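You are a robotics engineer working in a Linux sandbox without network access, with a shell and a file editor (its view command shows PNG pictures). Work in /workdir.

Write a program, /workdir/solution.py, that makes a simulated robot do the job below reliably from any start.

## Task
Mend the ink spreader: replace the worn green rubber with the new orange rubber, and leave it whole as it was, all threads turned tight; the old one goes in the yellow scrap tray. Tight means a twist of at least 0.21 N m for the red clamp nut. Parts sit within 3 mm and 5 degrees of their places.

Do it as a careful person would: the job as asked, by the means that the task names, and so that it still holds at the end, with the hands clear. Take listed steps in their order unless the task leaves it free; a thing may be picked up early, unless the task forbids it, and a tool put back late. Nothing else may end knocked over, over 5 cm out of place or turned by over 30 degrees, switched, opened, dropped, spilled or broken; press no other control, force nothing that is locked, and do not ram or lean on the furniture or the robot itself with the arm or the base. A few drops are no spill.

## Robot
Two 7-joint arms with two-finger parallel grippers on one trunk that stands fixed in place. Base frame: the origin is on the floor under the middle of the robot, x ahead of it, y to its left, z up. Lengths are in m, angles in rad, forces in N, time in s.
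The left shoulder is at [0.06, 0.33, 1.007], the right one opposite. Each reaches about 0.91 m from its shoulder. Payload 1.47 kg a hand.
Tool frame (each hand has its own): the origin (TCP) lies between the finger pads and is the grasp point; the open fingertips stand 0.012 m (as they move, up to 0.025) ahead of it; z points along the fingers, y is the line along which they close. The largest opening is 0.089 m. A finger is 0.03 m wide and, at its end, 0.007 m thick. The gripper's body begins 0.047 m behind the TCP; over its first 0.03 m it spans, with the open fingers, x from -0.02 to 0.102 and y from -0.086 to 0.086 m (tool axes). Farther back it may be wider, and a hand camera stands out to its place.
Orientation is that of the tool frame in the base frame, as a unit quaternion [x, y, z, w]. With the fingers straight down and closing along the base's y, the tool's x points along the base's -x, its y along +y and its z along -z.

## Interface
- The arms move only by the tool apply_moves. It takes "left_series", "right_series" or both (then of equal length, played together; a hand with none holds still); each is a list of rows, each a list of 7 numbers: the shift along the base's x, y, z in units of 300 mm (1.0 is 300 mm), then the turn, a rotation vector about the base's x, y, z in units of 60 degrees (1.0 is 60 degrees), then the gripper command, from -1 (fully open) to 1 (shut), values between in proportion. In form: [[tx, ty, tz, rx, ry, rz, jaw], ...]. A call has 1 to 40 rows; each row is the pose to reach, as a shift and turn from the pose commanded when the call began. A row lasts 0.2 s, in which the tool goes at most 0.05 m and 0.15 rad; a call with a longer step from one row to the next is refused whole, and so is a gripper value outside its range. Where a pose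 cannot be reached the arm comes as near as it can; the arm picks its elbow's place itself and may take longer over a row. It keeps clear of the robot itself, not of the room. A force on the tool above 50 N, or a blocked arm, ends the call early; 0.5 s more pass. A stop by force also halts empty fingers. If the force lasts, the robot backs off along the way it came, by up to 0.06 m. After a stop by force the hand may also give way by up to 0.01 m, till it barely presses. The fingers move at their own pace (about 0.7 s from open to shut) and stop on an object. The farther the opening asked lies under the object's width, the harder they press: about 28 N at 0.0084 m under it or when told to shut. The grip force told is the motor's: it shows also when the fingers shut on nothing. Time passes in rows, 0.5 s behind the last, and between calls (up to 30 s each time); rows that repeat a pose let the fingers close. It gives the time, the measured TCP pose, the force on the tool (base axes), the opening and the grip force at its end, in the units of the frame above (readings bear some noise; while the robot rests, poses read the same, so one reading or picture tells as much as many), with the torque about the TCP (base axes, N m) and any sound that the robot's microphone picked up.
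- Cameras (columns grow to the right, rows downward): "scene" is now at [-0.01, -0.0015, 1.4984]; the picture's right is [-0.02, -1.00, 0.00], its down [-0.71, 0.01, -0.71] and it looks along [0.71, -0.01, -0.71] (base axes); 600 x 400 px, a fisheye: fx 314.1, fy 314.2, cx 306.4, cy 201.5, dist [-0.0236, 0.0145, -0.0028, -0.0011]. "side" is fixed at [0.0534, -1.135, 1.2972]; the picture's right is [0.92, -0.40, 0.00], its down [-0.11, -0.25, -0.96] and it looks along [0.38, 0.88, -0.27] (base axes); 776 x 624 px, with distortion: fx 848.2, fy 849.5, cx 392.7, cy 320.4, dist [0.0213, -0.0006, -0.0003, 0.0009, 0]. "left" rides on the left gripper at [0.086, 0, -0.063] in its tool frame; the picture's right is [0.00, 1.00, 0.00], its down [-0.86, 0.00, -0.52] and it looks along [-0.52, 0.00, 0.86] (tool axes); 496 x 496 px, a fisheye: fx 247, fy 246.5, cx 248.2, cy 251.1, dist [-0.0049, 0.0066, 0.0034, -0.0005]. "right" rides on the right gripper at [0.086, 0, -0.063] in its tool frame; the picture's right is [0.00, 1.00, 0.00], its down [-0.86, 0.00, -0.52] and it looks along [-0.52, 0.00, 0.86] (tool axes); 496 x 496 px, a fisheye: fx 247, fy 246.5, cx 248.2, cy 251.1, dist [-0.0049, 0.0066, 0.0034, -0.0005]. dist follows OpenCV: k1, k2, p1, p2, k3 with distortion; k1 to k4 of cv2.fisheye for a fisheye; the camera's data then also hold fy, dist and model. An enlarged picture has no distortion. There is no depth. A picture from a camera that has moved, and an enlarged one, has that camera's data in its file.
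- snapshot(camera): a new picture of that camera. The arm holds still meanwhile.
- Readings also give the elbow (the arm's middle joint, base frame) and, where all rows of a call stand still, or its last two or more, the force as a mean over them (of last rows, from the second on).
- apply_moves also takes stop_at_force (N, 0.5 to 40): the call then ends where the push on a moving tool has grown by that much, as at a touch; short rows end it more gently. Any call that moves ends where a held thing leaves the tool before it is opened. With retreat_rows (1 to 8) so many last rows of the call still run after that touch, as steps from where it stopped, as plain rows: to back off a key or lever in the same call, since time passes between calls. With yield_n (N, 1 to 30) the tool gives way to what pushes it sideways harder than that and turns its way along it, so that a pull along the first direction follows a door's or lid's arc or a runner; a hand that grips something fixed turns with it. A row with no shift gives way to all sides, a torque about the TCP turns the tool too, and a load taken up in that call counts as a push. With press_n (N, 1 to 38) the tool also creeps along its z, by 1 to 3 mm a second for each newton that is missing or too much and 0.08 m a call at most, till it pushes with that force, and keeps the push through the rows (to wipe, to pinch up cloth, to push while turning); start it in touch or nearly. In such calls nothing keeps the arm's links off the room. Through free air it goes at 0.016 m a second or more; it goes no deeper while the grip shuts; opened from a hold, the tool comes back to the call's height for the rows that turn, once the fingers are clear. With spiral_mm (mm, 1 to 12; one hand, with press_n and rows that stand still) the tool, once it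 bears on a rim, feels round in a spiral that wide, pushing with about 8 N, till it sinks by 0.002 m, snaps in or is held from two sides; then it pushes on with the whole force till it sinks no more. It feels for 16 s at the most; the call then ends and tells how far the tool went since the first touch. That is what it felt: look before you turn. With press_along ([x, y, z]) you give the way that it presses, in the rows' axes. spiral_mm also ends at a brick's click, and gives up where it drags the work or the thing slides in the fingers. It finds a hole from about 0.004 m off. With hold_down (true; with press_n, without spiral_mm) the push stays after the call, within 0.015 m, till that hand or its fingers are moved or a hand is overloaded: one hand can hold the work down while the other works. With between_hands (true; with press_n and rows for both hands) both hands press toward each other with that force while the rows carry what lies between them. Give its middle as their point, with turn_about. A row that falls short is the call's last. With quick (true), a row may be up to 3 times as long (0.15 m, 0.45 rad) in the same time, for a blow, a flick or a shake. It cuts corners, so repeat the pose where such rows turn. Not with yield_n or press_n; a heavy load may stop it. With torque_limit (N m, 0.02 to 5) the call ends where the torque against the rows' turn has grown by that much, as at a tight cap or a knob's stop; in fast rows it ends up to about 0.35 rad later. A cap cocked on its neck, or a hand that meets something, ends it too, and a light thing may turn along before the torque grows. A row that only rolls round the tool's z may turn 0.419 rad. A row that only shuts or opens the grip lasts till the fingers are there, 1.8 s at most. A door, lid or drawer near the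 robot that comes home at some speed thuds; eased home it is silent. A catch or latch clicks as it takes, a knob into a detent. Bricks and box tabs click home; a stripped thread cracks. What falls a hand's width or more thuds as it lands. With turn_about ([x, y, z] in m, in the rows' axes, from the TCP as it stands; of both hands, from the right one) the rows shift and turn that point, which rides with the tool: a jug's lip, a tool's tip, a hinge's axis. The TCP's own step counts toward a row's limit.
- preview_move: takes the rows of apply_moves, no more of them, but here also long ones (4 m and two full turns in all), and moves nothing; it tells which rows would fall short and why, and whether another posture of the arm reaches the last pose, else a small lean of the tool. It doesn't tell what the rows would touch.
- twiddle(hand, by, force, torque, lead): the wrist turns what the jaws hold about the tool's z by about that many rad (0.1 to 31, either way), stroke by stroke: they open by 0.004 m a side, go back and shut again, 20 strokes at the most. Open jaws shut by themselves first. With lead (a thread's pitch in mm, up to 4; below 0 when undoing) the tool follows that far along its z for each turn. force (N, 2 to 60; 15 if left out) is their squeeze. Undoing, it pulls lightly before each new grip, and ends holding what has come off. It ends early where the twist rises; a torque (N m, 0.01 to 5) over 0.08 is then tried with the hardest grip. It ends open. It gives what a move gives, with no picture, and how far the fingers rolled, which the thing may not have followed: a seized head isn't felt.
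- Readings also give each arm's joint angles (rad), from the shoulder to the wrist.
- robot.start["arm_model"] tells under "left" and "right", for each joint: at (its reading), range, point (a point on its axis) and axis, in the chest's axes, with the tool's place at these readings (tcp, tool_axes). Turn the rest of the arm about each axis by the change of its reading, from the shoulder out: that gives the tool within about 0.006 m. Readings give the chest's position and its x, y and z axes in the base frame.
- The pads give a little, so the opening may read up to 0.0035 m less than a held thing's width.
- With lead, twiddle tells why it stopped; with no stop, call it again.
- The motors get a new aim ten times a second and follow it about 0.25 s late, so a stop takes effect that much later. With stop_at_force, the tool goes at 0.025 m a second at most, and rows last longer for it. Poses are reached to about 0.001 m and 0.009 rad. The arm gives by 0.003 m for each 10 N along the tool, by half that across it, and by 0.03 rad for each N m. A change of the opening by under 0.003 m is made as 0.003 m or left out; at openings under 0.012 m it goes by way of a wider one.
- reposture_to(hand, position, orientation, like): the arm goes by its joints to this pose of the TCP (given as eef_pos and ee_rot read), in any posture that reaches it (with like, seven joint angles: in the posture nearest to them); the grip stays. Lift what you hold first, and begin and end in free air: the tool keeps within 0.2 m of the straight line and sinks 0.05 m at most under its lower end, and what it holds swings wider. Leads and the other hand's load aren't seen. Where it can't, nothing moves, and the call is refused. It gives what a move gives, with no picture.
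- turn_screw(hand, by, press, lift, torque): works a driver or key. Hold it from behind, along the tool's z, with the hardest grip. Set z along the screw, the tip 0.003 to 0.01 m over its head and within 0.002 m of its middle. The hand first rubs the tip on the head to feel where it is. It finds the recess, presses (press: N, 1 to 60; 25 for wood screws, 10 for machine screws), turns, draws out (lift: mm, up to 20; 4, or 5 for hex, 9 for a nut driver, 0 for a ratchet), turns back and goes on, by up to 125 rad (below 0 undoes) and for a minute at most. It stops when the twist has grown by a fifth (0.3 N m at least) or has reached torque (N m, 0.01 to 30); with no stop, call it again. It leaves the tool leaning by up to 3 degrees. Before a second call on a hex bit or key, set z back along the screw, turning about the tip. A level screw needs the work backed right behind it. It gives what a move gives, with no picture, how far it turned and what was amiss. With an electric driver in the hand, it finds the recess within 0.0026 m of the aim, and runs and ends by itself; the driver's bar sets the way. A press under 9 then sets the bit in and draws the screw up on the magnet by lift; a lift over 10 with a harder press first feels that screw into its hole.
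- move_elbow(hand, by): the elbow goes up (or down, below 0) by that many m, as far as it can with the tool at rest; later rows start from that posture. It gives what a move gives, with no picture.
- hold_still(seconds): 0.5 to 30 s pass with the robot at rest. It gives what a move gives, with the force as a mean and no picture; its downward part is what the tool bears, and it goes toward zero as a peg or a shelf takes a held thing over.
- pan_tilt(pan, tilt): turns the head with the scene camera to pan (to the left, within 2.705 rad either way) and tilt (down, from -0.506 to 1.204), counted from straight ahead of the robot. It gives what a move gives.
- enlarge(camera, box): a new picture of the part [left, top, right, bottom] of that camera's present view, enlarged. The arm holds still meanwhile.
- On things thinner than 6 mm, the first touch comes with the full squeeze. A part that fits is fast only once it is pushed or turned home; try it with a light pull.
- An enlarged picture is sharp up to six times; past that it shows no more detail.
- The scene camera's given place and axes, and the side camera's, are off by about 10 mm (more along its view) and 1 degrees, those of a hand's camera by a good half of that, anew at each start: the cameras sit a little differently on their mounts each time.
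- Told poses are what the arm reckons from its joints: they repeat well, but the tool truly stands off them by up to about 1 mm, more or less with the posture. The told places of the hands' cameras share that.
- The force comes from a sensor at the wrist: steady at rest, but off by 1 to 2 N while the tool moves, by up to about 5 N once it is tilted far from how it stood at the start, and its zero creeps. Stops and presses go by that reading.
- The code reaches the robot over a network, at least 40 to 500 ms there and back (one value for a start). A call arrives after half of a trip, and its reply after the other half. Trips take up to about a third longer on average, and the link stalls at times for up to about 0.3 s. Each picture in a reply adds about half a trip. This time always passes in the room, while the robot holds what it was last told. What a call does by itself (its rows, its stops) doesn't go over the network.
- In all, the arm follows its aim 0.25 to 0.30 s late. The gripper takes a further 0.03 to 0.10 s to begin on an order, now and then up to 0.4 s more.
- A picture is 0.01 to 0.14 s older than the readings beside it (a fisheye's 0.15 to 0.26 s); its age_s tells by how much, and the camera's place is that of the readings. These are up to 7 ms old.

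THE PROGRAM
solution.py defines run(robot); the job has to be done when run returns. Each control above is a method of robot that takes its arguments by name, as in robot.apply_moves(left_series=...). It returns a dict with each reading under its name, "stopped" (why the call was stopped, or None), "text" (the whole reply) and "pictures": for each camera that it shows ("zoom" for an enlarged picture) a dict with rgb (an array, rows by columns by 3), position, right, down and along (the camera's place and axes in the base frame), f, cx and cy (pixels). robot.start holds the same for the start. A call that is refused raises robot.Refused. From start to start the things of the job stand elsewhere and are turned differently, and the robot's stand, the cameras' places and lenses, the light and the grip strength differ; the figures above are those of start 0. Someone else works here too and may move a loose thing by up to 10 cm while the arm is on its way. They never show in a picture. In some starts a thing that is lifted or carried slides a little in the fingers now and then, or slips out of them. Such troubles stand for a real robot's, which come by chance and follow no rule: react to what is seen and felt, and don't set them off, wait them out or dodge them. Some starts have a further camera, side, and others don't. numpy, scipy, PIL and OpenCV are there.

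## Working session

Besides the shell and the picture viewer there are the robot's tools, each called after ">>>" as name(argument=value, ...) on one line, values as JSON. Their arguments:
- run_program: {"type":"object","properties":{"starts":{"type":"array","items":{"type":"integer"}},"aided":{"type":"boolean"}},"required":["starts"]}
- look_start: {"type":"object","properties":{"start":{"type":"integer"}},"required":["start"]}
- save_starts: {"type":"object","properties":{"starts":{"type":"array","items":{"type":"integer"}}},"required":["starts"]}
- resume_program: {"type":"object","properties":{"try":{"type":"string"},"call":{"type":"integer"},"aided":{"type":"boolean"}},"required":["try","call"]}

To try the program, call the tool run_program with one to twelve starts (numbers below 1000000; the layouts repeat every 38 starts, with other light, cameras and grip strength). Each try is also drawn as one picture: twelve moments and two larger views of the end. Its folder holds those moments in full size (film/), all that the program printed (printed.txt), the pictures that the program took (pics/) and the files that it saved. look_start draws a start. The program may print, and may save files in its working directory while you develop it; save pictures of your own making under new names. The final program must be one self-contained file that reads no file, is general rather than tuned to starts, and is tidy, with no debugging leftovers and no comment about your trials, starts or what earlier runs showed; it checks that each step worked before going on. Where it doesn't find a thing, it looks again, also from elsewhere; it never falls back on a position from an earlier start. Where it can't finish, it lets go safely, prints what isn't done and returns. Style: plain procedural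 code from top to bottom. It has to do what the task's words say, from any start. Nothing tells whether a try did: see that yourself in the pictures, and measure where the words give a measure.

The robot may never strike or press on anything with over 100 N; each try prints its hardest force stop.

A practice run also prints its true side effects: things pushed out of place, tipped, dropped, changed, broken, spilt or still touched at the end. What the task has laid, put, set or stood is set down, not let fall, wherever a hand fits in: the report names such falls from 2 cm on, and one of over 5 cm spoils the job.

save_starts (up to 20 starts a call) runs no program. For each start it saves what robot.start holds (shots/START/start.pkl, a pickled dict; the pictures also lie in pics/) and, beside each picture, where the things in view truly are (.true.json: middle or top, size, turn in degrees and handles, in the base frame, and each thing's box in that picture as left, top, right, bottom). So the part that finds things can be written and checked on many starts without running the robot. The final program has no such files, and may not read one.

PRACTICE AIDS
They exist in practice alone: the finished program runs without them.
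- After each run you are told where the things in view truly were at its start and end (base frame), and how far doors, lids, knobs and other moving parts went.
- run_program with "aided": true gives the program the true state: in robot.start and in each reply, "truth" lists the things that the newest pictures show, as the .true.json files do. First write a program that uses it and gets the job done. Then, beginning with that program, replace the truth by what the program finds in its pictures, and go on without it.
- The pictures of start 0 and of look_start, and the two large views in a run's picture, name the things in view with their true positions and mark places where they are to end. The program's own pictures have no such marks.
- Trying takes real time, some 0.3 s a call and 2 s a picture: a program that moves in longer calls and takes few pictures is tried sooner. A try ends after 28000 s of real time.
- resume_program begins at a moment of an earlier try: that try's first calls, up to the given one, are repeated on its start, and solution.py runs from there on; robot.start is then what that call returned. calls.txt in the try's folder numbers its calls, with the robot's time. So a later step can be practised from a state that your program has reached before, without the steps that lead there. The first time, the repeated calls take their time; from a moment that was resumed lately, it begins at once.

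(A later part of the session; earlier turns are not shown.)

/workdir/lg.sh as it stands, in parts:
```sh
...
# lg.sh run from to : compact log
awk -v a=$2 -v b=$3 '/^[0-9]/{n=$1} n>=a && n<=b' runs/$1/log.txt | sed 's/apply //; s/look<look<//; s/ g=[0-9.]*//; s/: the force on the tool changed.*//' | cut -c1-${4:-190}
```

>>> run_program(starts=[761,762,765,766,769,771,772,774,775,777,778,782], aided=true)

```text
start 761: the program ran to its end; ended at 1279 s after 728 calls; force stops 0; side effects: none; picture: runs/022_start761/film.png
truly, at the start (base frame, m): spreader holder middle [0.657, 0.029, 0.868], turned -121.0 degrees; new orange rubber middle [0.612, 0.339, 0.87], turned -103.0 degrees; clamp bar middle [0.626, 0.047, 0.871], turned -121.0 degrees; red clamp nut middle [0.662, 0.109, 0.881], turned -121.0 degrees; red clamp nut middle [0.589, -0.015, 0.881], turned -121.0 degrees; worn green rubber middle [0.618, 0.052, 0.862], turned -121.0 degrees; scrap top [0.602, -0.25, 0.854], turned -90.0 degrees; yellow scrap tray middle [0.602, -0.25, 0.862], turned -90.0 degrees; rubber stock board middle [0.612, 0.339, 0.858], turned -103.0 degrees
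truly, at the end (base frame, m): spreader holder middle [0.657, 0.03, 0.868], turned -120.0 degrees; new orange rubber middle [0.617, 0.052, 0.862], turned -120.0 degrees; clamp bar middle [0.625, 0.048, 0.871], turned -120.0 degrees; red clamp nut middle [0.661, 0.111, 0.881], turned 95.0 degrees; red clamp nut middle [0.589, -0.014, 0.881], turned -164.0 degrees; worn green rubber middle [0.601, -0.251, 0.858], turned -91.0 degrees; scrap top [0.602, -0.25, 0.854], turned -90.0 degrees; rubber stock board middle [0.612, 0.339, 0.858], turned -103.0 degrees; yellow scrap tray middle [0.602, -0.25, 0.862], turned -90.0 degrees; first near wing screw middle [0.438, -0.596, 0.875], turned to 0.0 degrees (shut 0.0, open 180.0); first near register stop middle [0.442, -0.596, 0.843], slid to 0.0 (shut -0.04, open 0.04); front panel of the first station middle [0.677, -0.582, 0.85], its own corners [[0.638, -0.425, 0.85], [0.634, -0.725, 0.85], [0.74, -0.749, 0.85], [0.752, -0.431, 0.85]], 100% lying open
truly, parts that move: first near wing screw turns from 0 (shut) to 180 (open) degrees: 0 at the start, 0 to 0 on the way, 0 at the end; first near register stop slides from -40 (shut) to 40 (open) mm: 0 at the start, 0 to 0 on the way, 0 at the end
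Trouble: the right hand cannot get to its place.
The left nut resists with 0.38 N m.
The right nut resists with 0.35 N m.
The left nut resists with 0.34 N m.
The spreader is mended.

start 762: the program ran to its end; ended at 1075 s after 619 calls; force stops 0; side effects: none; picture: runs/022_start762/film.png
truly, at the start (base frame, m): spreader holder middle [0.612, 0.074, 0.868], turned -97.0 degrees; new orange rubber middle [0.594, 0.377, 0.87], turned -108.0 degrees; clamp bar middle [0.576, 0.078, 0.871], turned -97.0 degrees; red clamp nut middle [0.585, 0.15, 0.881], turned -97.0 degrees; red clamp nut middle [0.567, 0.007, 0.881], turned -97.0 degrees; worn green rubber middle [0.567, 0.08, 0.862], turned -97.0 degrees; scrap top [0.602, -0.2, 0.854], turned -90.0 degrees; yellow scrap tray middle [0.602, -0.2, 0.862], turned -90.0 degrees; rubber stock board middle [0.594, 0.377, 0.858], turned -108.0 degrees
truly, at the end (base frame, m): spreader holder middle [0.609, 0.072, 0.868], turned -98.0 degrees; new orange rubber middle [0.564, 0.079, 0.862], turned -98.0 degrees; clamp bar middle [0.572, 0.077, 0.871], turned -98.0 degrees; red clamp nut middle [0.583, 0.148, 0.881], turned 101.0 degrees; red clamp nut middle [0.562, 0.006, 0.881], turned -120.0 degrees; worn green rubber middle [0.602, -0.201, 0.858], turned -90.0 degrees; scrap top [0.602, -0.2, 0.854], turned -90.0 degrees; rubber stock board middle [0.594, 0.377, 0.858], turned -108.0 degrees; first near wing screw middle [0.438, -0.546, 0.875], turned to 0.0 degrees (shut 0.0, open 180.0); first near register stop middle [0.442, -0.546, 0.843], slid to 0.0 (shut -0.04, open 0.04); yellow scrap tray middle [0.602, -0.2, 0.862], turned -90.0 degrees; front panel of the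 first station middle [0.677, -0.532, 0.85], its own corners [[0.638, -0.375, 0.85], [0.634, -0.675, 0.85], [0.74, -0.699, 0.85], [0.752, -0.381, 0.85]], 100% lying open
truly, parts that move: first near wing screw turns from 0 (shut) to 180 (open) degrees: 0 at the start, 0 to 0 on the way, 0 at the end; first near register stop slides from -40 (shut) to 40 (open) mm: 0 at the start, 0 to 0 on the way, 0 at the end
Trouble: the right nut does not go over its stud.
The left nut resists with 0.41 N m.
The right nut resists with 0.41 N m.
The left nut resists with 0.34 N m.
The spreader is mended.

start 765: the program ran to its end; ended at 980 s after 518 calls; force stops 0; side effects: none; picture: runs/022_start765/film.png
truly, at the start (base frame, m): spreader holder middle [0.554, -0.066, 0.868], turned -103.0 degrees; new orange rubber middle [0.552, 0.229, 0.87], turned -90.0 degrees; clamp bar middle [0.519, -0.057, 0.871], turned -103.0 degrees; red clamp nut middle [0.536, 0.013, 0.881], turned -103.0 degrees; red clamp nut middle [0.502, -0.127, 0.881], turned -103.0 degrees; worn green rubber middle [0.51, -0.055, 0.862], turned -103.0 degrees; scrap top [0.557, -0.347, 0.854], turned -85.0 degrees; rubber stock board middle [0.552, 0.229, 0.858], turned -90.0 degrees; yellow scrap tray middle [0.557, -0.347, 0.862], turned -85.0 degrees
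truly, at the end (base frame, m): spreader holder middle [0.555, -0.072, 0.868], turned -105.0 degrees; new orange rubber middle [0.511, -0.061, 0.862], turned -104.0 degrees; clamp bar middle [0.519, -0.063, 0.871], turned -104.0 degrees; red clamp nut middle [0.538, 0.007, 0.881], turned 90.0 degrees; red clamp nut middle [0.502, -0.133, 0.881], turned -127.0 degrees; worn green rubber middle [0.556, -0.349, 0.858], turned -85.0 degrees; scrap top [0.557, -0.347, 0.854], turned -85.0 degrees; yellow scrap tray middle [0.557, -0.347, 0.862], turned -85.0 degrees; rubber stock board middle [0.552, 0.229, 0.858], turned -90.0 degrees; first near wing screw middle [0.388, -0.696, 0.875], turned to 0.0 degrees (shut 0.0, open 180.0); first near register stop middle [0.392, -0.696, 0.843], slid to 0.0 (shut -0.04, open 0.04); small squeegee middle [0.737, 0.57, 0.884], turned -90.0 degrees; front panel of the first station middle [0.627, -0.682, 0.85], its own corners [[0.588, -0.525, 0.85], [0.584, -0.825, 0.85], [0.69, -0.849, 0.85], [0.702, -0.531, 0.85]], 100% lying open
truly, parts that move: first near wing screw turns from 0 (shut) to 180 (open) degrees: 0 at the start, 0 to 0 on the way, 0 at the end; first near register stop slides from -40 (shut) to 40 (open) mm: 0 at the start, 0 to 0 on the way, 0 at the end
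The left nut resists with 0.41 N m.
The right nut resists with 0.38 N m.
The left nut resists with 0.43 N m.
The spreader is mended.

start 766: the program ran to its end; ended at 1002 s after 513 calls; force stops 0; side effects: none; picture: runs/022_start766/film.png
truly, at the start (base frame, m): spreader holder middle [0.57, -0.005, 0.868], turned -87.0 degrees; new orange rubber middle [0.542, 0.271, 0.87], turned -88.0 degrees; clamp bar middle [0.533, -0.007, 0.871], turned -87.0 degrees; red clamp nut middle [0.529, 0.065, 0.881], turned -87.0 degrees; red clamp nut middle [0.538, -0.079, 0.881], turned -87.0 degrees; worn green rubber middle [0.524, -0.007, 0.862], turned -87.0 degrees; scrap top [0.57, -0.3, 0.854], turned -107.0 degrees; rubber stock board middle [0.542, 0.271, 0.858], turned -88.0 degrees; yellow scrap tray middle [0.57, -0.3, 0.862], turned -107.0 degrees
truly, at the end (base frame, m): spreader holder middle [0.569, -0.007, 0.868], turned -88.0 degrees; new orange rubber middle [0.523, -0.009, 0.862], turned -88.0 degrees; clamp bar middle [0.532, -0.009, 0.871], turned -88.0 degrees; red clamp nut middle [0.53, 0.063, 0.881], turned 131.0 degrees; red clamp nut middle [0.535, -0.081, 0.881], turned -79.0 degrees; worn green rubber middle [0.57, -0.301, 0.858], turned -108.0 degrees; scrap top [0.57, -0.3, 0.854], turned -107.0 degrees; rubber stock board middle [0.542, 0.271, 0.858], turned -88.0 degrees; yellow scrap tray middle [0.57, -0.3, 0.862], turned -107.0 degrees; first near wing screw middle [0.388, -0.646, 0.875], turned to 0.0 degrees (shut 0.0, open 180.0); first near register stop middle [0.392, -0.646, 0.843], slid to 0.0 (shut -0.04, open 0.04); front panel of the first station middle [0.627, -0.632, 0.85],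 its own corners [[0.588, -0.475, 0.85], [0.584, -0.775, 0.85], [0.69, -0.799, 0.85], [0.702, -0.481, 0.85]], 100% lying open; small squeegee middle [0.737, 0.62, 0.884], turned -90.0 degrees
truly, parts that move: first near wing screw turns from 0 (shut) to 180 (open) degrees: 0 at the start, 0 to 0 on the way, 0 at the end; first near register stop slides from -40 (shut) to 40 (open) mm: 0 at the start, 0 to 0 on the way, 0 at the end
The left nut resists with 0.35 N m.
The right nut resists with 0.35 N m.
The left nut resists with 0.51 N m.
The spreader is mended.

start 769: the program ran to its end; ended at 821 s after 564 calls; force stops 0; side effects: none; picture: runs/022_start769/film.png
truly, at the start (base frame, m): spreader holder middle [0.625, -0.025, 0.868], turned -81.0 degrees; new orange rubber middle [0.591, 0.281, 0.87], turned -86.0 degrees; clamp bar middle [0.589, -0.031, 0.871], turned -81.0 degrees; red clamp nut middle [0.578, 0.04, 0.881], turned -81.0 degrees; red clamp nut middle [0.601, -0.102, 0.881], turned -81.0 degrees; worn green rubber middle [0.58, -0.032, 0.862], turned -81.0 degrees; scrap top [0.602, -0.3, 0.854], turned -90.0 degrees; yellow scrap tray middle [0.602, -0.3, 0.862], turned -90.0 degrees; rubber stock board middle [0.591, 0.281, 0.858], turned -86.0 degrees
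truly, at the end (base frame, m): spreader holder middle [0.621, -0.03, 0.868], turned -84.0 degrees; new orange rubber middle [0.576, -0.034, 0.862], turned -84.0 degrees; clamp bar middle [0.585, -0.033, 0.871], turned -84.0 degrees; red clamp nut middle [0.577, 0.037, 0.881], turned 146.0 degrees; red clamp nut middle [0.593, -0.106, 0.881], turned -77.0 degrees; worn green rubber middle [0.601, -0.3, 0.858], turned -90.0 degrees; scrap top [0.602, -0.3, 0.854], turned -90.0 degrees; yellow scrap tray middle [0.602, -0.3, 0.862], turned -90.0 degrees; rubber stock board middle [0.591, 0.281, 0.858], turned -86.0 degrees; first near wing screw middle [0.438, -0.646, 0.875], turned to 0.0 degrees (shut 0.0, open 180.0); first near register stop middle [0.443, -0.646, 0.843], slid to 0.0 (shut -0.04, open 0.04); front panel of the first station middle [0.677, -0.632, 0.85], its own corners [[0.638, -0.474, 0.85], [0.634, -0.775, 0.85], [0.74, -0.799, 0.85], [0.752, -0.48, 0.85]], 100% lying open
truly, parts that move: first near wing screw turns from 0 (shut) to 180 (open) degrees: 0 at the start, 0 to 0 on the way, 0 at the end; first near register stop slides from -40 (shut) to 40 (open) mm: 0 at the start, 0 to 0 on the way, 0 at the end
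Trouble: the clamp bar slipped from the fingers.
Trouble: the clamp bar slipped from the fingers.
Trouble: the clamp bar slipped from the fingers.
The left nut resists with 0.34 N m.
The right nut resists with 0.38 N m.
The left nut resists with 0.42 N m.
The spreader is mended.

start 771: the program ran to its end; ended at 722 s after 415 calls; force stops 0; side effects: none; picture: runs/022_start771/film.png
truly, at the start (base frame, m): spreader holder middle [0.668, -0.072, 0.868], turned -86.0 degrees; new orange rubber middle [0.608, 0.238, 0.87], turned -89.0 degrees; clamp bar middle [0.632, -0.075, 0.871], turned -86.0 degrees; red clamp nut middle [0.627, -0.003, 0.881], turned -86.0 degrees; red clamp nut middle [0.636, -0.146, 0.881], turned -86.0 degrees; worn green rubber middle [0.623, -0.075, 0.862], turned -86.0 degrees; scrap top [0.591, -0.345, 0.854], turned -89.0 degrees; rubber stock board middle [0.608, 0.238, 0.858], turned -89.0 degrees; yellow scrap tray middle [0.591, -0.345, 0.862], turned -89.0 degrees
truly, at the end (base frame, m): spreader holder middle [0.624, -0.076, 0.868], turned -90.0 degrees; new orange rubber middle [0.579, -0.076, 0.862], turned -90.0 degrees; clamp bar middle [0.588, -0.076, 0.871], turned -90.0 degrees; red clamp nut middle [0.732, 0.002, 0.856], turned -173.0 degrees; red clamp nut middle [0.649, -0.16, 0.856], turned -45.0 degrees; worn green rubber middle [0.59, -0.346, 0.858], turned -90.0 degrees; scrap top [0.591, -0.345, 0.854], turned -89.0 degrees; yellow scrap tray middle [0.591, -0.345, 0.862], turned -89.0 degrees; rubber stock board middle [0.608, 0.238, 0.858], turned -89.0 degrees; first near wing screw middle [0.438, -0.696, 0.875], turned to 0.0 degrees (shut 0.0, open 180.0);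 first near register stop middle [0.443, -0.696, 0.843], slid to 0.0 (shut -0.04, open 0.04); small squeegee middle [0.787, 0.57, 0.884], turned -90.0 degrees; front panel of the first station middle [0.677, -0.682, 0.85], its own corners [[0.638, -0.524, 0.85], [0.634, -0.825, 0.85], [0.74, -0.849, 0.85], [0.752, -0.53, 0.85]], 100% lying open
truly, parts that move: first near wing screw turns from 0 (shut) to 180 (open) degrees: 0 at the start, 0 to 0 on the way, 0 at the end; first near register stop slides from -40 (shut) to 40 (open) mm: 0 at the start, 0 to 0 on the way, 0 at the end
Trouble: the left nut cannot be gripped.
Trouble: the left nut cannot be gripped.
Trouble: the left nut cannot be gripped.
Trouble: the left nut cannot be gripped.
Trouble: the left nut cannot be gripped.
Not done: put the left nut on; put the right nut on; tighten the nuts; slide the spreader back; see that the spreader is whole.

start 772: the program ran to its end; ended at 783 s after 525 calls; force stops 0; side effects: none; picture: runs/022_start772/film.png
truly, at the start (base frame, m): spreader holder middle [0.618, -0.017, 0.868], turned -108.0 degrees; new orange rubber middle [0.584, 0.286, 0.87], turned -95.0 degrees; clamp bar middle [0.583, -0.006, 0.871], turned -108.0 degrees; red clamp nut middle [0.605, 0.062, 0.881], turned -108.0 degrees; red clamp nut middle [0.561, -0.075, 0.881], turned -108.0 degrees; worn green rubber middle [0.574, -0.003, 0.862], turned -108.0 degrees; scrap top [0.602, -0.3, 0.854], turned -90.0 degrees; yellow scrap tray middle [0.602, -0.3, 0.862], turned -90.0 degrees; rubber stock board middle [0.584, 0.286, 0.858], turned -95.0 degrees
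truly, at the end (base frame, m): spreader holder middle [0.617, -0.018, 0.868], turned -109.0 degrees; new orange rubber middle [0.575, -0.003, 0.862], turned -110.0 degrees; clamp bar middle [0.583, -0.007, 0.871], turned -109.0 degrees; red clamp nut middle [0.606, 0.062, 0.881], turned 90.0 degrees; red clamp nut middle [0.558, -0.074, 0.881], turned -131.0 degrees; worn green rubber middle [0.602, -0.3, 0.858], turned -90.0 degrees; scrap top [0.602, -0.3, 0.854], turned -90.0 degrees; rubber stock board middle [0.585, 0.286, 0.858], turned -95.0 degrees; yellow scrap tray middle [0.602, -0.3, 0.862], turned -90.0 degrees; first near wing screw middle [0.438, -0.646, 0.875], turned to 0.0 degrees (shut 0.0, open 180.0); first near register stop middle [0.442, -0.646, 0.843], slid to 0.0 (shut -0.04, open 0.04); front panel of the first station middle [0.677, -0.632, 0.85], its own corners [[0.638, -0.475, 0.85], [0.634, -0.775, 0.85], [0.74, -0.799, 0.85], [0.752, -0.481, 0.85]], 100% lying open
truly, parts that move: first near wing screw turns from 0 (shut) to 180 (open) degrees: 0 at the start, 0 to 0 on the way, 0 at the end; first near register stop slides from -40 (shut) to 40 (open) mm: 0 at the start, 0 to 0 on the way, 0 at the end
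The left nut resists with 0.41 N m.
The right nut resists with 0.41 N m.
The left nut resists with 0.34 N m.
The spreader is mended.

start 774: the program ran to its end; ended at 783 s after 513 calls; force stops 0; side effects: none; picture: runs/022_start774/film.png
truly, at the start (base frame, m): spreader holder middle [0.543, -0.097, 0.868], turned -89.0 degrees; new orange rubber middle [0.547, 0.172, 0.87], turned -87.0 degrees; clamp bar middle [0.507, -0.098, 0.871], turned -89.0 degrees; red clamp nut middle [0.505, -0.026, 0.881], turned -89.0 degrees; red clamp nut middle [0.508, -0.17, 0.881], turned -89.0 degrees; worn green rubber middle [0.498, -0.098, 0.862], turned -89.0 degrees; scrap top [0.572, -0.394, 0.854], turned -94.0 degrees; rubber stock board middle [0.547, 0.172, 0.858], turned -87.0 degrees; yellow scrap tray middle [0.572, -0.394, 0.862], turned -94.0 degrees
truly, at the end (base frame, m): spreader holder middle [0.54, -0.098, 0.868], turned -89.0 degrees; new orange rubber middle [0.495, -0.098, 0.862], turned -90.0 degrees; clamp bar middle [0.504, -0.098, 0.871], turned -89.0 degrees; red clamp nut middle [0.503, -0.026, 0.881], turned 146.0 degrees; red clamp nut middle [0.505, -0.17, 0.881], turned -88.0 degrees; worn green rubber middle [0.572, -0.396, 0.858], turned -95.0 degrees; scrap top [0.572, -0.395, 0.854], turned -94.0 degrees; yellow scrap tray middle [0.572, -0.395, 0.862], turned -94.0 degrees; rubber stock board middle [0.546, 0.172, 0.858], turned -87.0 degrees; small squeegee middle [0.737, 0.52, 0.884], turned -90.0 degrees; first near wing screw middle [0.388, -0.746, 0.875], turned to 0.0 degrees (shut 0.0, open 180.0); first near register stop middle [0.392, -0.746, 0.843], slid to 0.0 (shut -0.04, open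 0.04); front panel of the first station middle [0.627, -0.732, 0.85], its own corners [[0.588, -0.575, 0.85], [0.584, -0.875, 0.85], [0.69, -0.899, 0.85], [0.702, -0.581, 0.85]], 100% lying open
truly, parts that move: first near register stop slides from -40 (shut) to 40 (open) mm: 0 at the start, 0 to 0 on the way, 0 at the end; first near wing screw turns from 0 (shut) to 180 (open) degrees: 0 at the start, 0 to 0 on the way, 0 at the end
The left nut resists with 0.36 N m.
The right nut resists with 0.42 N m.
The left nut resists with 0.48 N m.
The spreader is mended.

start 775: the program ran to its end; ended at 747 s after 520 calls; force stops 0; side effects: none; picture: runs/022_start775/film.png
truly, at the start (base frame, m): spreader holder middle [0.547, -0.004, 0.868], turned -104.0 degrees; new orange rubber middle [0.495, 0.271, 0.87], turned -89.0 degrees; clamp bar middle [0.512, 0.005, 0.871], turned -104.0 degrees; red clamp nut middle [0.529, 0.075, 0.881], turned -104.0 degrees; red clamp nut middle [0.495, -0.065, 0.881], turned -104.0 degrees; worn green rubber middle [0.503, 0.007, 0.862], turned -104.0 degrees; scrap top [0.518, -0.293, 0.854], turned -84.0 degrees; rubber stock board middle [0.495, 0.271, 0.858], turned -89.0 degrees; yellow scrap tray middle [0.518, -0.293, 0.862], turned -84.0 degrees
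truly, at the end (base frame, m): spreader holder middle [0.541, -0.004, 0.868], turned -105.0 degrees; new orange rubber middle [0.497, 0.008, 0.862], turned -105.0 degrees; clamp bar middle [0.506, 0.006, 0.871], turned -105.0 degrees; red clamp nut middle [0.525, 0.075, 0.881], turned 104.0 degrees; red clamp nut middle [0.488, -0.064, 0.881], turned -126.0 degrees; worn green rubber middle [0.516, -0.293, 0.858], turned -83.0 degrees; scrap top [0.518, -0.293, 0.854], turned -84.0 degrees; yellow scrap tray middle [0.518, -0.293, 0.862], turned -84.0 degrees; rubber stock board middle [0.495, 0.271, 0.858], turned -89.0 degrees; first near wing screw middle [0.338, -0.646, 0.875], turned to 0.0 degrees (shut 0.0, open 180.0); front panel of the first station middle [0.577, -0.632, 0.85], its own corners [[0.538, -0.475, 0.85], [0.534, -0.775, 0.85], [0.64, -0.799, 0.85], [0.652, -0.481, 0.85]], 100% lying open; first near register stop middle [0.342, -0.646, 0.843], slid to 0.0 (shut -0.04, open 0.04); small squeegee middle [0.687, 0.62, 0.884], turned -90.0 degrees; middle panel of the first station middle [0.739, -0.647, 0.85], its own corners [[0.7, -0.492, 0.85], [0.697, -0.79, 0.85], [0.801, -0.81, 0.85], [0.814, -0.5, 0.85]], 100% lying open
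truly, parts that move: first near wing screw turns from 0 (shut) to 180 (open) degrees: 0 at the start, 0 to 0 on the way, 0 at the end; first near register stop slides from -40 (shut) to 40 (open) mm: 0 at the start, 0 to 0 on the way, 0 at the end
The left nut resists with 0.42 N m.
The right nut resists with 0.38 N m.
The left nut resists with 0.35 N m.
The spreader is mended.

start 777: the program ran to its end; ended at 912 s after 518 calls; force stops 0; side effects: none; picture: runs/022_start777/film.png
truly, at the start (base frame, m): spreader holder middle [0.639, 0.025, 0.868], turned -97.0 degrees; new orange rubber middle [0.634, 0.325, 0.87], turned -99.0 degrees; clamp bar middle [0.603, 0.029, 0.871], turned -97.0 degrees; red clamp nut middle [0.612, 0.101, 0.881], turned -97.0 degrees; red clamp nut middle [0.594, -0.042, 0.881], turned -97.0 degrees; worn green rubber middle [0.594, 0.03, 0.862], turned -97.0 degrees; scrap top [0.652, -0.25, 0.854], turned -90.0 degrees; rubber stock board middle [0.634, 0.325, 0.858], turned -99.0 degrees; yellow scrap tray middle [0.652, -0.25, 0.862], turned -90.0 degrees
truly, at the end (base frame, m): spreader holder middle [0.639, 0.024, 0.868], turned -99.0 degrees; new orange rubber middle [0.595, 0.032, 0.862], turned -99.0 degrees; clamp bar middle [0.603, 0.03, 0.871], turned -99.0 degrees; red clamp nut middle [0.615, 0.101, 0.881], turned 74.0 degrees; red clamp nut middle [0.591, -0.041, 0.881], turned -121.0 degrees; worn green rubber middle [0.65, -0.251, 0.858], turned -90.0 degrees; scrap top [0.652, -0.25, 0.854], turned -90.0 degrees; rubber stock board middle [0.634, 0.325, 0.858], turned -99.0 degrees; first near wing screw middle [0.488, -0.596, 0.875], turned to 0.0 degrees (shut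 0.0, open 180.0); first near register stop middle [0.492, -0.596, 0.843], slid to 0.0 (shut -0.04, open 0.04); yellow scrap tray middle [0.652, -0.25, 0.862], turned -90.0 degrees; front panel of the first station middle [0.727, -0.582, 0.85], its own corners [[0.688, -0.425, 0.85], [0.684, -0.725, 0.85], [0.79, -0.749, 0.85], [0.802, -0.431, 0.85]], 100% lying open
truly, parts that move: first near wing screw turns from 0 (shut) to 180 (open) degrees: 0 at the start, 0 to 0 on the way, 0 at the end; first near register stop slides from -40 (shut) to 40 (open) mm: 0 at the start, 0 to 0 on the way, 0 at the end
The left nut resists with 0.43 N m.
The right nut resists with 0.34 N m.
The left nut resists with 0.42 N m.
The spreader is mended.

start 778: the program ran to its end; ended at 874 s after 509 calls; force stops 0; side effects: none; picture: runs/022_start778/film.png
truly, at the start (base frame, m): spreader holder middle [0.526, 0.007, 0.868], turned -82.0 degrees; new orange rubber middle [0.51, 0.287, 0.87], turned -103.0 degrees; clamp bar middle [0.49, 0.002, 0.871], turned -82.0 degrees; red clamp nut middle [0.48, 0.073, 0.881], turned -82.0 degrees; red clamp nut middle [0.5, -0.069, 0.881], turned -82.0 degrees; worn green rubber middle [0.481, 0.001, 0.862], turned -82.0 degrees; scrap top [0.481, -0.28, 0.854], turned -89.0 degrees; yellow scrap tray middle [0.481, -0.28, 0.862], turned -89.0 degrees; rubber stock board middle [0.51, 0.287, 0.858], turned -103.0 degrees
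truly, at the end (base frame, m): spreader holder middle [0.526, 0.008, 0.868], turned -83.0 degrees; new orange rubber middle [0.482, 0.002, 0.862], turned -83.0 degrees; clamp bar middle [0.489, 0.003, 0.871], turned -82.0 degrees; red clamp nut middle [0.48, 0.074, 0.881], turned 146.0 degrees; red clamp nut middle [0.499, -0.069, 0.881], turned -86.0 degrees; worn green rubber middle [0.48, -0.282, 0.858], turned -90.0 degrees; scrap top [0.481, -0.28, 0.854], turned -89.0 degrees; yellow scrap tray middle [0.481, -0.28, 0.862], turned -89.0 degrees; rubber stock board middle [0.51, 0.287, 0.858], turned -103.0 degrees; first near wing screw middle [0.338, -0.646, 0.875], turned to 0.0 degrees (shut 0.0, open 180.0); front panel of the first station middle [0.577, -0.632, 0.85], its own corners [[0.538, -0.475, 0.85], [0.534, -0.775, 0.85], [0.64, -0.799, 0.85], [0.652, -0.481, 0.85]], 100% lying open; first near register stop middle [0.342, -0.646, 0.843], slid to 0.0 (shut -0.04, open 0.04); small squeegee middle [0.687, 0.62, 0.884], turned -90.0 degrees; middle panel of the first station middle [0.739, -0.647, 0.85], its own corners [[0.7, -0.492, 0.85], [0.697, -0.79, 0.85], [0.801, -0.81, 0.85], [0.814, -0.5, 0.85]], 100% lying open
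truly, parts that move: first near wing screw turns from 0 (shut) to 180 (open) degrees: 0 at the start, 0 to 0 on the way, 0 at the end; first near register stop slides from -40 (shut) to 40 (open) mm: 0 at the start, 0 to 0 on the way, 0 at the end
The left nut resists with 0.36 N m.
The right nut resists with 0.39 N m.
The left nut resists with 0.44 N m.
The spreader is mended.

start 782: the program ran to its end; ended at 798 s after 508 calls; force stops 0; side effects: none; picture: runs/022_start782/film.png
truly, at the start (base frame, m): spreader holder middle [0.521, -0.082, 0.868], turned -92.0 degrees; new orange rubber middle [0.546, 0.242, 0.87], turned -96.0 degrees; clamp bar middle [0.485, -0.081, 0.871], turned -92.0 degrees; red clamp nut middle [0.488, -0.009, 0.881], turned -92.0 degrees; red clamp nut middle [0.482, -0.153, 0.881], turned -92.0 degrees; worn green rubber middle [0.476, -0.08, 0.862], turned -92.0 degrees; scrap top [0.552, -0.35, 0.854], turned -90.0 degrees; yellow scrap tray middle [0.552, -0.35, 0.862], turned -90.0 degrees; rubber stock board middle [0.546, 0.242, 0.858], turned -96.0 degrees
truly, at the end (base frame, m): spreader holder middle [0.522, -0.084, 0.868], turned -94.0 degrees; new orange rubber middle [0.478, -0.08, 0.862], turned -94.0 degrees; clamp bar middle [0.486, -0.081, 0.871], turned -94.0 degrees; red clamp nut middle [0.491, -0.009, 0.881], turned 136.0 degrees; red clamp nut middle [0.481, -0.153, 0.881], turned -97.0 degrees; worn green rubber middle [0.552, -0.351, 0.858], turned -90.0 degrees; scrap top [0.552, -0.35, 0.854], turned -90.0 degrees; yellow scrap tray middle [0.552, -0.35, 0.862], turned -90.0 degrees; rubber stock board middle [0.546, 0.242, 0.858], turned -96.0 degrees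; first near wing screw middle [0.388, -0.696, 0.875], turned to 0.0 degrees (shut 0.0, open 180.0); first near register stop middle [0.392, -0.696, 0.843], slid to 0.0 (shut -0.04, open 0.04); small squeegee middle [0.737, 0.57, 0.884], turned -90.0 degrees; front panel of the first station middle [0.627, -0.682, 0.85], its own corners [[0.588, -0.525, 0.85], [0.584, -0.825, 0.85], [0.69, -0.849, 0.85], [0.702, -0.531, 0.85]], 100% lying open
truly, parts that move: first near wing screw turns from 0 (shut) to 180 (open) degrees: 0 at the start, 0 to 0 on the way, 0 at the end; first near register stop slides from -40 (shut) to 40 (open) mm: 0 at the start, 0 to 0 on the way, 0 at the end
The left nut resists with 0.35 N m.
The right nut resists with 0.36 N m.
The left nut resists with 0.44 N m.
The spreader is mended.
```

```bash
cd /workdir; grep -n '## STEP\|PRINT' runs/022_start771/log.txt; grep -n 'truth.*nut' runs/022_start771/log.txt | sed 's/truth: .*\(nut [^;]*; nut [^;]*\).*/\1/' | cut -c1-170 | tail -22
```

```text
6:## STEP calibrate the first camera 4 6.7000
21:## STEP bring the spreader within reach 16 23.4000
41:## STEP feel its height with the first hand 31 48.7000
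49:## STEP calibrate the second camera 36 59.5000
66:## STEP feel its height with the second hand 50 82.7000
75:## STEP loosen the nuts 56 95.3000
110:## STEP take the left nut off 84 143.0000
164:## STEP take the right nut off 132 244.8000
218:## STEP take the clamp bar off 180 346.1000
251:## STEP put the worn rubber in the scrap tray 202 375.9000
295:## STEP put the new rubber on 231 417.5000
356:## STEP put the clamp bar on 271 481.9000
414:## STEP put the left nut on 310 536.4000
438:## PRINT Trouble: the left nut cannot be gripped.
463:## PRINT Trouble: the left nut cannot be gripped.
486:## PRINT Trouble: the left nut cannot be gripped.
509:## PRINT Trouble: the left nut cannot be gripped.
532:## PRINT Trouble: the left nut cannot be gripped.
533:## PRINT Not done: put the left nut on; put the right nut on; tighten the nuts; slide the spreader back; see that the spreader is whole.
5:      nut [0.627, -0.003, 0.881] -86/0; nut [0.636, -0.146, 0.881] -86/0
39:      nut [0.589, -0.003, 0.881] -90/0; nut [0.589, -0.147, 0.881] -90/0
115:      nut [0.589, -0.003, 0.882] -8/0; nut [0.589, -0.147, 0.882] -8/0
169:      truth: nut [0.649, 0.009, 0.856] -175/0
222:      truth: nut [0.649, -0.16, 0.856] -45/0
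420:      truth: nut [0.732, 0.002, 0.856] -173/0
```

```bash
cd /workdir; grep -n '## STEP\|PRINT' runs/022_start761/log.txt runs/022_start769/log.txt | cut -c1-140; grep '## nut on\|## nut in hand\|## stud \|PRINT Tr' runs/022_start762/log.txt | cut -c1-100
```

```text
runs/022_start761/log.txt:6:## STEP calibrate the first camera 4 6.4000
runs/022_start761/log.txt:21:## STEP bring the spreader within reach 16 21.5000
runs/022_start761/log.txt:40:## STEP feel its height with the first hand 30 43.7000
runs/022_start761/log.txt:48:## STEP calibrate the second camera 35 53.8000
runs/022_start761/log.txt:64:## STEP feel its height with the second hand 48 71.6000
runs/022_start761/log.txt:154:## STEP loosen the nuts 108 213.8000
runs/022_start761/log.txt:189:## STEP take the left nut off 136 258.1000
runs/022_start761/log.txt:324:## STEP take the right nut off 238 482.2000
runs/022_start761/log.txt:378:## STEP take the clamp bar off 286 578.9000
runs/022_start761/log.txt:402:## PRINT Trouble: the right hand cannot get to its place.
runs/022_start761/log.txt:439:## STEP put the worn rubber in the scrap tray 330 639.0000
runs/022_start761/log.txt:484:## STEP put the new rubber on 359 678.5000
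runs/022_start761/log.txt:546:## STEP put the clamp bar on 400 738.8000
runs/022_start761/log.txt:607:## STEP put the left nut on 441 790.7000
runs/022_start761/log.txt:678:## STEP put the right nut on 500 889.9000
runs/022_start761/log.txt:737:## STEP tighten the nuts 549 983.4000
runs/022_start761/log.txt:805:## PRINT The left nut resists with 0.38 N m.
runs/022_start761/log.txt:847:## PRINT The right nut resists with 0.35 N m.
runs/022_start761/log.txt:860:## PRINT The left nut resists with 0.34 N m.
runs/022_start761/log.txt:971:## STEP slide the spreader back 711 1250.2000
runs/022_start761/log.txt:988:## STEP see that the spreader is whole 724 1271.3000
runs/022_start761/log.txt:994:## PRINT The spreader is mended.
runs/022_start769/log.txt:6:## STEP calibrate the first camera 4 6.0000
runs/022_start769/log.txt:21:## STEP bring the spreader within reach 16 19.5000
runs/022_start769/log.txt:26:## STEP feel its height with the first hand 19 23.7000
runs/022_start769/log.txt:34:## STEP calibrate the second camera 24 32.9000
runs/022_start769/log.txt:50:## STEP feel its height with the second hand 37 49.6000
runs/022_start769/log.txt:59:## STEP loosen the nuts 43 60.3000
runs/022_start769/log.txt:95:## STEP take the left nut off 72 105.1000
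runs/022_start769/log.txt:149:## STEP take the right nut off 120 196.3000
runs/022_start769/log.txt:203:## STEP take the clamp bar off 168 286.7000
runs/022_start769/log.txt:221:## PRINT Trouble: the clamp bar slipped from the fingers.
runs/022_start769/log.txt:245:## PRINT Trouble: the clamp bar slipped from the fingers.
runs/022_start769/log.txt:264:## PRINT Trouble: the clamp bar slipped from the fingers.
runs/022_start769/log.txt:296:## STEP put the worn rubber in the scrap tray 236 367.6000
runs/022_start769/log.txt:340:## STEP put the new rubber on 265 403.6000
runs/022_start769/log.txt:405:## STEP put the clamp bar on 309 461.7000
runs/022_start769/log.txt:463:## STEP put the left nut on 347 504.6000
runs/022_start769/log.txt:519:## STEP put the right nut on 395 585.8000
runs/022_start769/log.txt:577:## STEP tighten the nuts 444 670.5000
runs/022_start769/log.txt:640:## PRINT The left nut resists with 0.34 N m.
runs/022_start769/log.txt:695:## PRINT The right nut resists with 0.38 N m.
runs/022_start769/log.txt:710:## PRINT The left nut resists with 0.42 N m.
runs/022_start769/log.txt:740:## STEP slide the spreader back 559 811.1000
runs/022_start769/log.txt:741:## STEP see that the spreader is whole 559 811.1000
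runs/022_start769/log.txt:748:## PRINT The spreader is mended.
## stud [-0.2  0.   0. ] 0.7070
## stud [ 0.  -0.5  0. ] 0.8040
## stud [-1.1  0.3  0. ] 0.7919
## stud [-1.1 -0.2  0. ] 0.8471
## stud [ 0.2 -0.3  0. ] 0.6900
## nut in hand [  0.1    2.   -14.62] 0.7926
## nut on 0.0034 [0.4 0.9 0.8]
## stud [ 0.2 -0.5  0. ] 0.6902
## nut in hand [  0.4    1.8  -14.62] 0.7957
## nut on -0.0041 [ 0.5  1.7 -1. ]
## stud [ 0.5 -0.7  0. ] 0.6258
## nut in hand [  0.3    2.   -15.12] 0.6092
## nut on 0.0073 [-0.2 -0.1  0.8]
## stud [ 0.6 -0.5  0. ] 0.6433
## nut in hand [  0.     1.6  -15.12] 0.6273
## nut on 0.0073 [ 0.4 -0.2  0.6]
## stud [ 0.5 -0.6  0. ] 0.6444
## nut in hand [  0.1    1.9  -15.12] 0.6195
## nut on 0.0069 [-0.2  0.2  0.8]
## stud [ 0.6 -0.6  0. ] 0.6379
## nut in hand [  0.     1.9  -15.12] 0.6135
## nut on 0.0067 [ 0.3  0.4 -0.1]
## stud [-0.3 -0.9  0. ] 0.6341
## nut in hand [ -0.1    2.1  -15.12] 0.6069
## nut on 0.0071 [0.  0.3 0.5]
## stud [-0.4 -1.   0. ] 0.6305
## nut in hand [  0.1    2.1  -15.12] 0.6211
## nut on 0.0072 [0.3 0.  0.6]
## stud [-0.2 -1.1  0. ] 0.6331
## nut in hand [ -0.1    1.9  -15.12] 0.6164
## nut on 0.0071 [0.1 0.4 0.4]
## PRINT Trouble: the right nut does not go over its stud.
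## stud [ 0.4 -0.8  0. ] 0.6345
## nut in hand [ -0.4   -1.2  -15.12] 0.7353
## nut on 0.0030 [-0.9 -0.2 -0.3]
## stud [ 0.1 -0.6  0. ] 0.6179
## nut in hand [ -0.3   -1.4  -15.12] 0.7337
## nut on -0.0009 [0.  0.2 0.1]
```

```bash
cd /workdir; sed -n 64,154p runs/022_start761/log.txt | sed 's/apply //; s/look<look<//; s/ g=[0-9.]*//; s/F=.*T=[^w]*//' | cut -c1-190 | head -60
```

```text
## STEP feel its height with the second hand 48 71.6000
49 travel<locate_holder<feel_height l t=74.0 p=[0.6032, 0.0922, 0.9865] yaw=-175.3 pit=-0.2 w=0.0649 q=[0.4, 0.4, 0.0, 1.4, -0.0, 1.3, 0.5]
50 travel<locate_holder<feel_height l t=76.3 p=[0.6065, 0.088, 0.9747] yaw=89.2 pit=-0.2 w=0.0649 q=[0.2, 0.4, 0.3, 1.4, -0.1, 1.3, -1.1]
51 snaps locate_holder pic17
## holder [0.6059 0.0464 0.    ] 0.5085 [ 0.606   0.0484 -0.0159] [0.8472 0.8056 1.     1.     0.2917 0.25  ]
52 travel<survey<locate_holder l t=80.2 p=[0.5402, 0.1797, 1.0997] yaw=8.7 pit=-0.1 w=0.0889 q=[-0.1, 0.1, 0.4, 1.6, -0.0, 1.5, -2.7]
53 snaps survey pic18
## holder [ 0.4979 -0.1336  0.    ] 0.4770 [ 0.4953 -0.1388 -0.0082] [0.8194 0.3472 0.6111    nan 0.5    0.375 ]
54 travel<survey<locate_holder l t=84.7 p=[0.5996, 0.0997, 1.0688] yaw=28.6 pit=-0.3 w=0.0889 q=[0.1, 0.4, 0.4, 1.2, -0.2, 1.5, -2.1]
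55 snaps survey pic19
## holder [0.5669 0.2189 1.3265] 0.4779 [0.5656 0.2187 1.3315] [0.6944 0.625  0.4444 0.9167 0.625  0.5417]
56 travel<survey<locate_holder l t=90.0 p=[0.4592, 0.28, 1.1492] yaw=8.7 pit=-0.4 w=0.0889 q=[-0.1, -0.2, 0.2, 1.8, 0.1, 1.6, -2.9]
57 snaps survey pic20
## holder [0.5624 0.2474 0.6283] 0.4957 [0.5617 0.2484 0.6152] [0.5833 0.4167 0.5556 0.6389 0.2917 0.5   ]
58 travel<survey<locate_holder l t=94.9 p=[0.6202, 0.26, 1.069] yaw=68.8 pit=-0.1 w=0.0889 q=[-0.1, 0.3, 0.3, 1.3, -0.1, 1.5, -1.8]
59 snaps survey pic21
## holder [0.5984 0.2189 1.3614] 0.4491 [0.5986 0.2195 1.3511] [0.5417 0.3611 0.5    0.8056 0.6667 0.25  ]
60 travel<survey<locate_holder l t=100.2 p=[0.5196, 0.02, 1.1294] yaw=34.4 pit=-0.1 w=0.0889 q=[0.2, 0.4, 0.5, 1.1, -0.2, 1.7, -1.8]
61 snaps survey pic22
## holder [0.5909 0.2459 1.3614] 0.5005 [0.5903 0.2443 1.3545] [0.4028 0.2361 0.7778 0.6389 0.6667 0.75  ]
62 travel<survey<locate_holder l t=106.0 p=[0.5602, 0.2005, 1.0996] yaw=177.5 pit=-0.3 w=0.0889 q=[0.1, 0.2, 0.1, 1.5, -0.0, 1.5, 0.2]
63 snaps survey pic23
## holder [0.6044 0.0479 0.    ] 0.6420 [ 0.6051  0.0478 -0.0145] [0.8333 0.9167 1.     0.9444 0.4583 0.3333]
64 travel<locate_holder<feel_height l t=111.4 p=[0.6055, 0.0877, 0.9744] yaw=89.0 pit=-0.1 w=0.0649 q=[0.2, 0.5, 0.3, 1.4, -0.2, 1.3, -1.1]
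65 snaps locate_holder pic24
## holder [0.6051 0.0478 0.    ] 0.5086 [ 0.6059  0.0483 -0.0145] [0.8194 0.7639 1.     1.     0.125  0.2917]
66 travel<survey<locate_holder l t=115.4 p=[0.5399, 0.1803, 1.1] yaw=8.5 pit=-0.3 w=0.0889 q=[-0.1, 0.1, 0.5, 1.5, -0.1, 1.5, -2.7]
67 snaps survey pic25
## holder [ 0.4971 -0.1292  0.    ] 0.4733 [ 0.4953 -0.1309 -0.0039] [0.7778 0.4028 0.4722    nan 0.7917 0.375 ]
68 travel<survey<locate_holder l t=119.4 p=[0.5997, 0.0999, 1.0692] yaw=28.7 pit=-0.4 w=0.0889 q=[0.1, 0.4, 0.5, 1.2, -0.2, 1.5, -2.1]
69 snaps survey pic26
## holder [0.5661 0.2188 1.3265] 0.4723 [0.5655 0.2185 1.3322] [0.75   0.6528 0.4722 0.9722 0.5417 0.5833]
70 travel<survey<locate_holder l t=124.0 p=[0.4597, 0.2801, 1.1492] yaw=8.7 pit=-0.0 w=0.0889 q=[-0.2, -0.2, 0.3, 1.7, 0.1, 1.6, -2.9]
71 snaps survey pic27
## holder [0.5616 0.2473 0.5934] 0.5008 [0.5614 0.2474 0.5901] [0.5556 0.5    0.7778 0.3333 0.7083 0.5417]
72 travel<survey<locate_holder l t=128.5 p=[0.6203, 0.2597, 1.0697] yaw=68.7 pit=-0.3 w=0.0889 q=[-0.1, 0.3, 0.3, 1.3, -0.1, 1.5, -1.7]
73 snaps survey pic28
## holder [0.5661 0.2473 0.5585] 0.4484 [0.5658 0.2479 0.5551] [0.5417 0.5556 0.5278 0.6389 0.7083 0.7083]
74 travel<survey<locate_holder l t=133.1 p=[0.5198, 0.0198, 1.129] yaw=34.4 pit=-0.3 w=0.0889 q=[0.2, 0.4, 0.6, 1.1, -0.2, 1.7, -1.8]
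75 snaps survey pic29
## holder [0.5931 0.2473 1.3614] 0.5094 [0.5915 0.2464 1.359 ] [0.375  0.2778 0.8333 0.7222 0.5    0.625 ]
76 travel<survey<locate_holder l t=139.1 p=[0.5599, 0.2005, 1.0991] yaw=177.7 pit=-0.3 w=0.0889 q=[0.1, 0.2, 0.2, 1.5, -0.0, 1.5, 0.2]
77 snaps survey pic30
## holder [0.6051 0.0463 0.    ] 0.6441 [ 0.6053  0.0476 -0.0131] [0.7917 0.9028 1.     0.8056 0.4583 0.5417]
78 travel<locate_holder<feel_height l t=144.4 p=[0.6055, 0.0875, 0.9744] yaw=89.0 pit=-0.2 w=0.0649 q=[0.1, 0.5, 0.4, 1.4, -0.2, 1.3, -1.1]
79 snaps locate_holder pic31
## holder [0.6053 0.0476 0.    ] 0.5036 [ 0.6061  0.0483 -0.0146] [0.8333 0.7778 1.     1.     0.2083 0.2917]
80 travel<survey<locate_holder l t=148.3 p=[0.5398, 0.1799, 1.0991] yaw=8.7 pit=-0.3 w=0.0889 q=[-0.2, 0.1, 0.5, 1.6, -0.0, 1.5, -2.7]
81 snaps survey pic32
## holder [ 0.4973 -0.1339  0.    ] 0.4863 [ 0.4948 -0.1378 -0.0132] [0.7083 0.3194 0.5       nan 0.5417 0.5833]
82 travel<survey<locate_holder l t=152.4 p=[0.5998, 0.0998, 1.0691] yaw=28.5 pit=-0.5 w=0.0889 q=[0.0, 0.4, 0.5, 1.2, -0.2, 1.5, -2.1]
83 snaps survey pic33
## holder [0.5663 0.2186 1.3265] 0.4742 [0.5657 0.2187 1.3309] [0.7361 0.6389 0.3889 1.     0.4583 0.625 ]
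84 travel<survey<locate_holder l t=157.0 p=[0.4595, 0.2804, 1.1493] yaw=8.5 pit=-0.4 w=0.0889 q=[-0.3, -0.2, 0.3, 1.8, 0.1, 1.6, -2.9]
85 snaps survey pic34
## holder [0.5618 0.2471 0.5934] 0.4931 [0.5613 0.2481 0.5996] [0.5417 0.3889 0.6389 0.3889 0.375  0.7083]
86 travel<survey<locate_holder l t=161.1 p=[0.6199, 0.2597, 1.0696] yaw=68.8 pit=-0.3 w=0.0889 q=[-0.2, 0.3, 0.4, 1.3, -0.1, 1.5, -1.7]
87 snaps survey pic35
## holder [0.5978 0.2186 1.3963] 0.4497 [0.5975 0.2188 1.3928] [0.3889 0.3889 0.6389 0.6111 0.5833 0.375 ]
88 travel<survey<locate_holder l t=165.3 p=[0.5202, 0.0197, 1.129] yaw=34.6 pit=-0.3 w=0.0889 q=[0.2, 0.4, 0.6, 1.2, -0.2, 1.7, -1.8]
```

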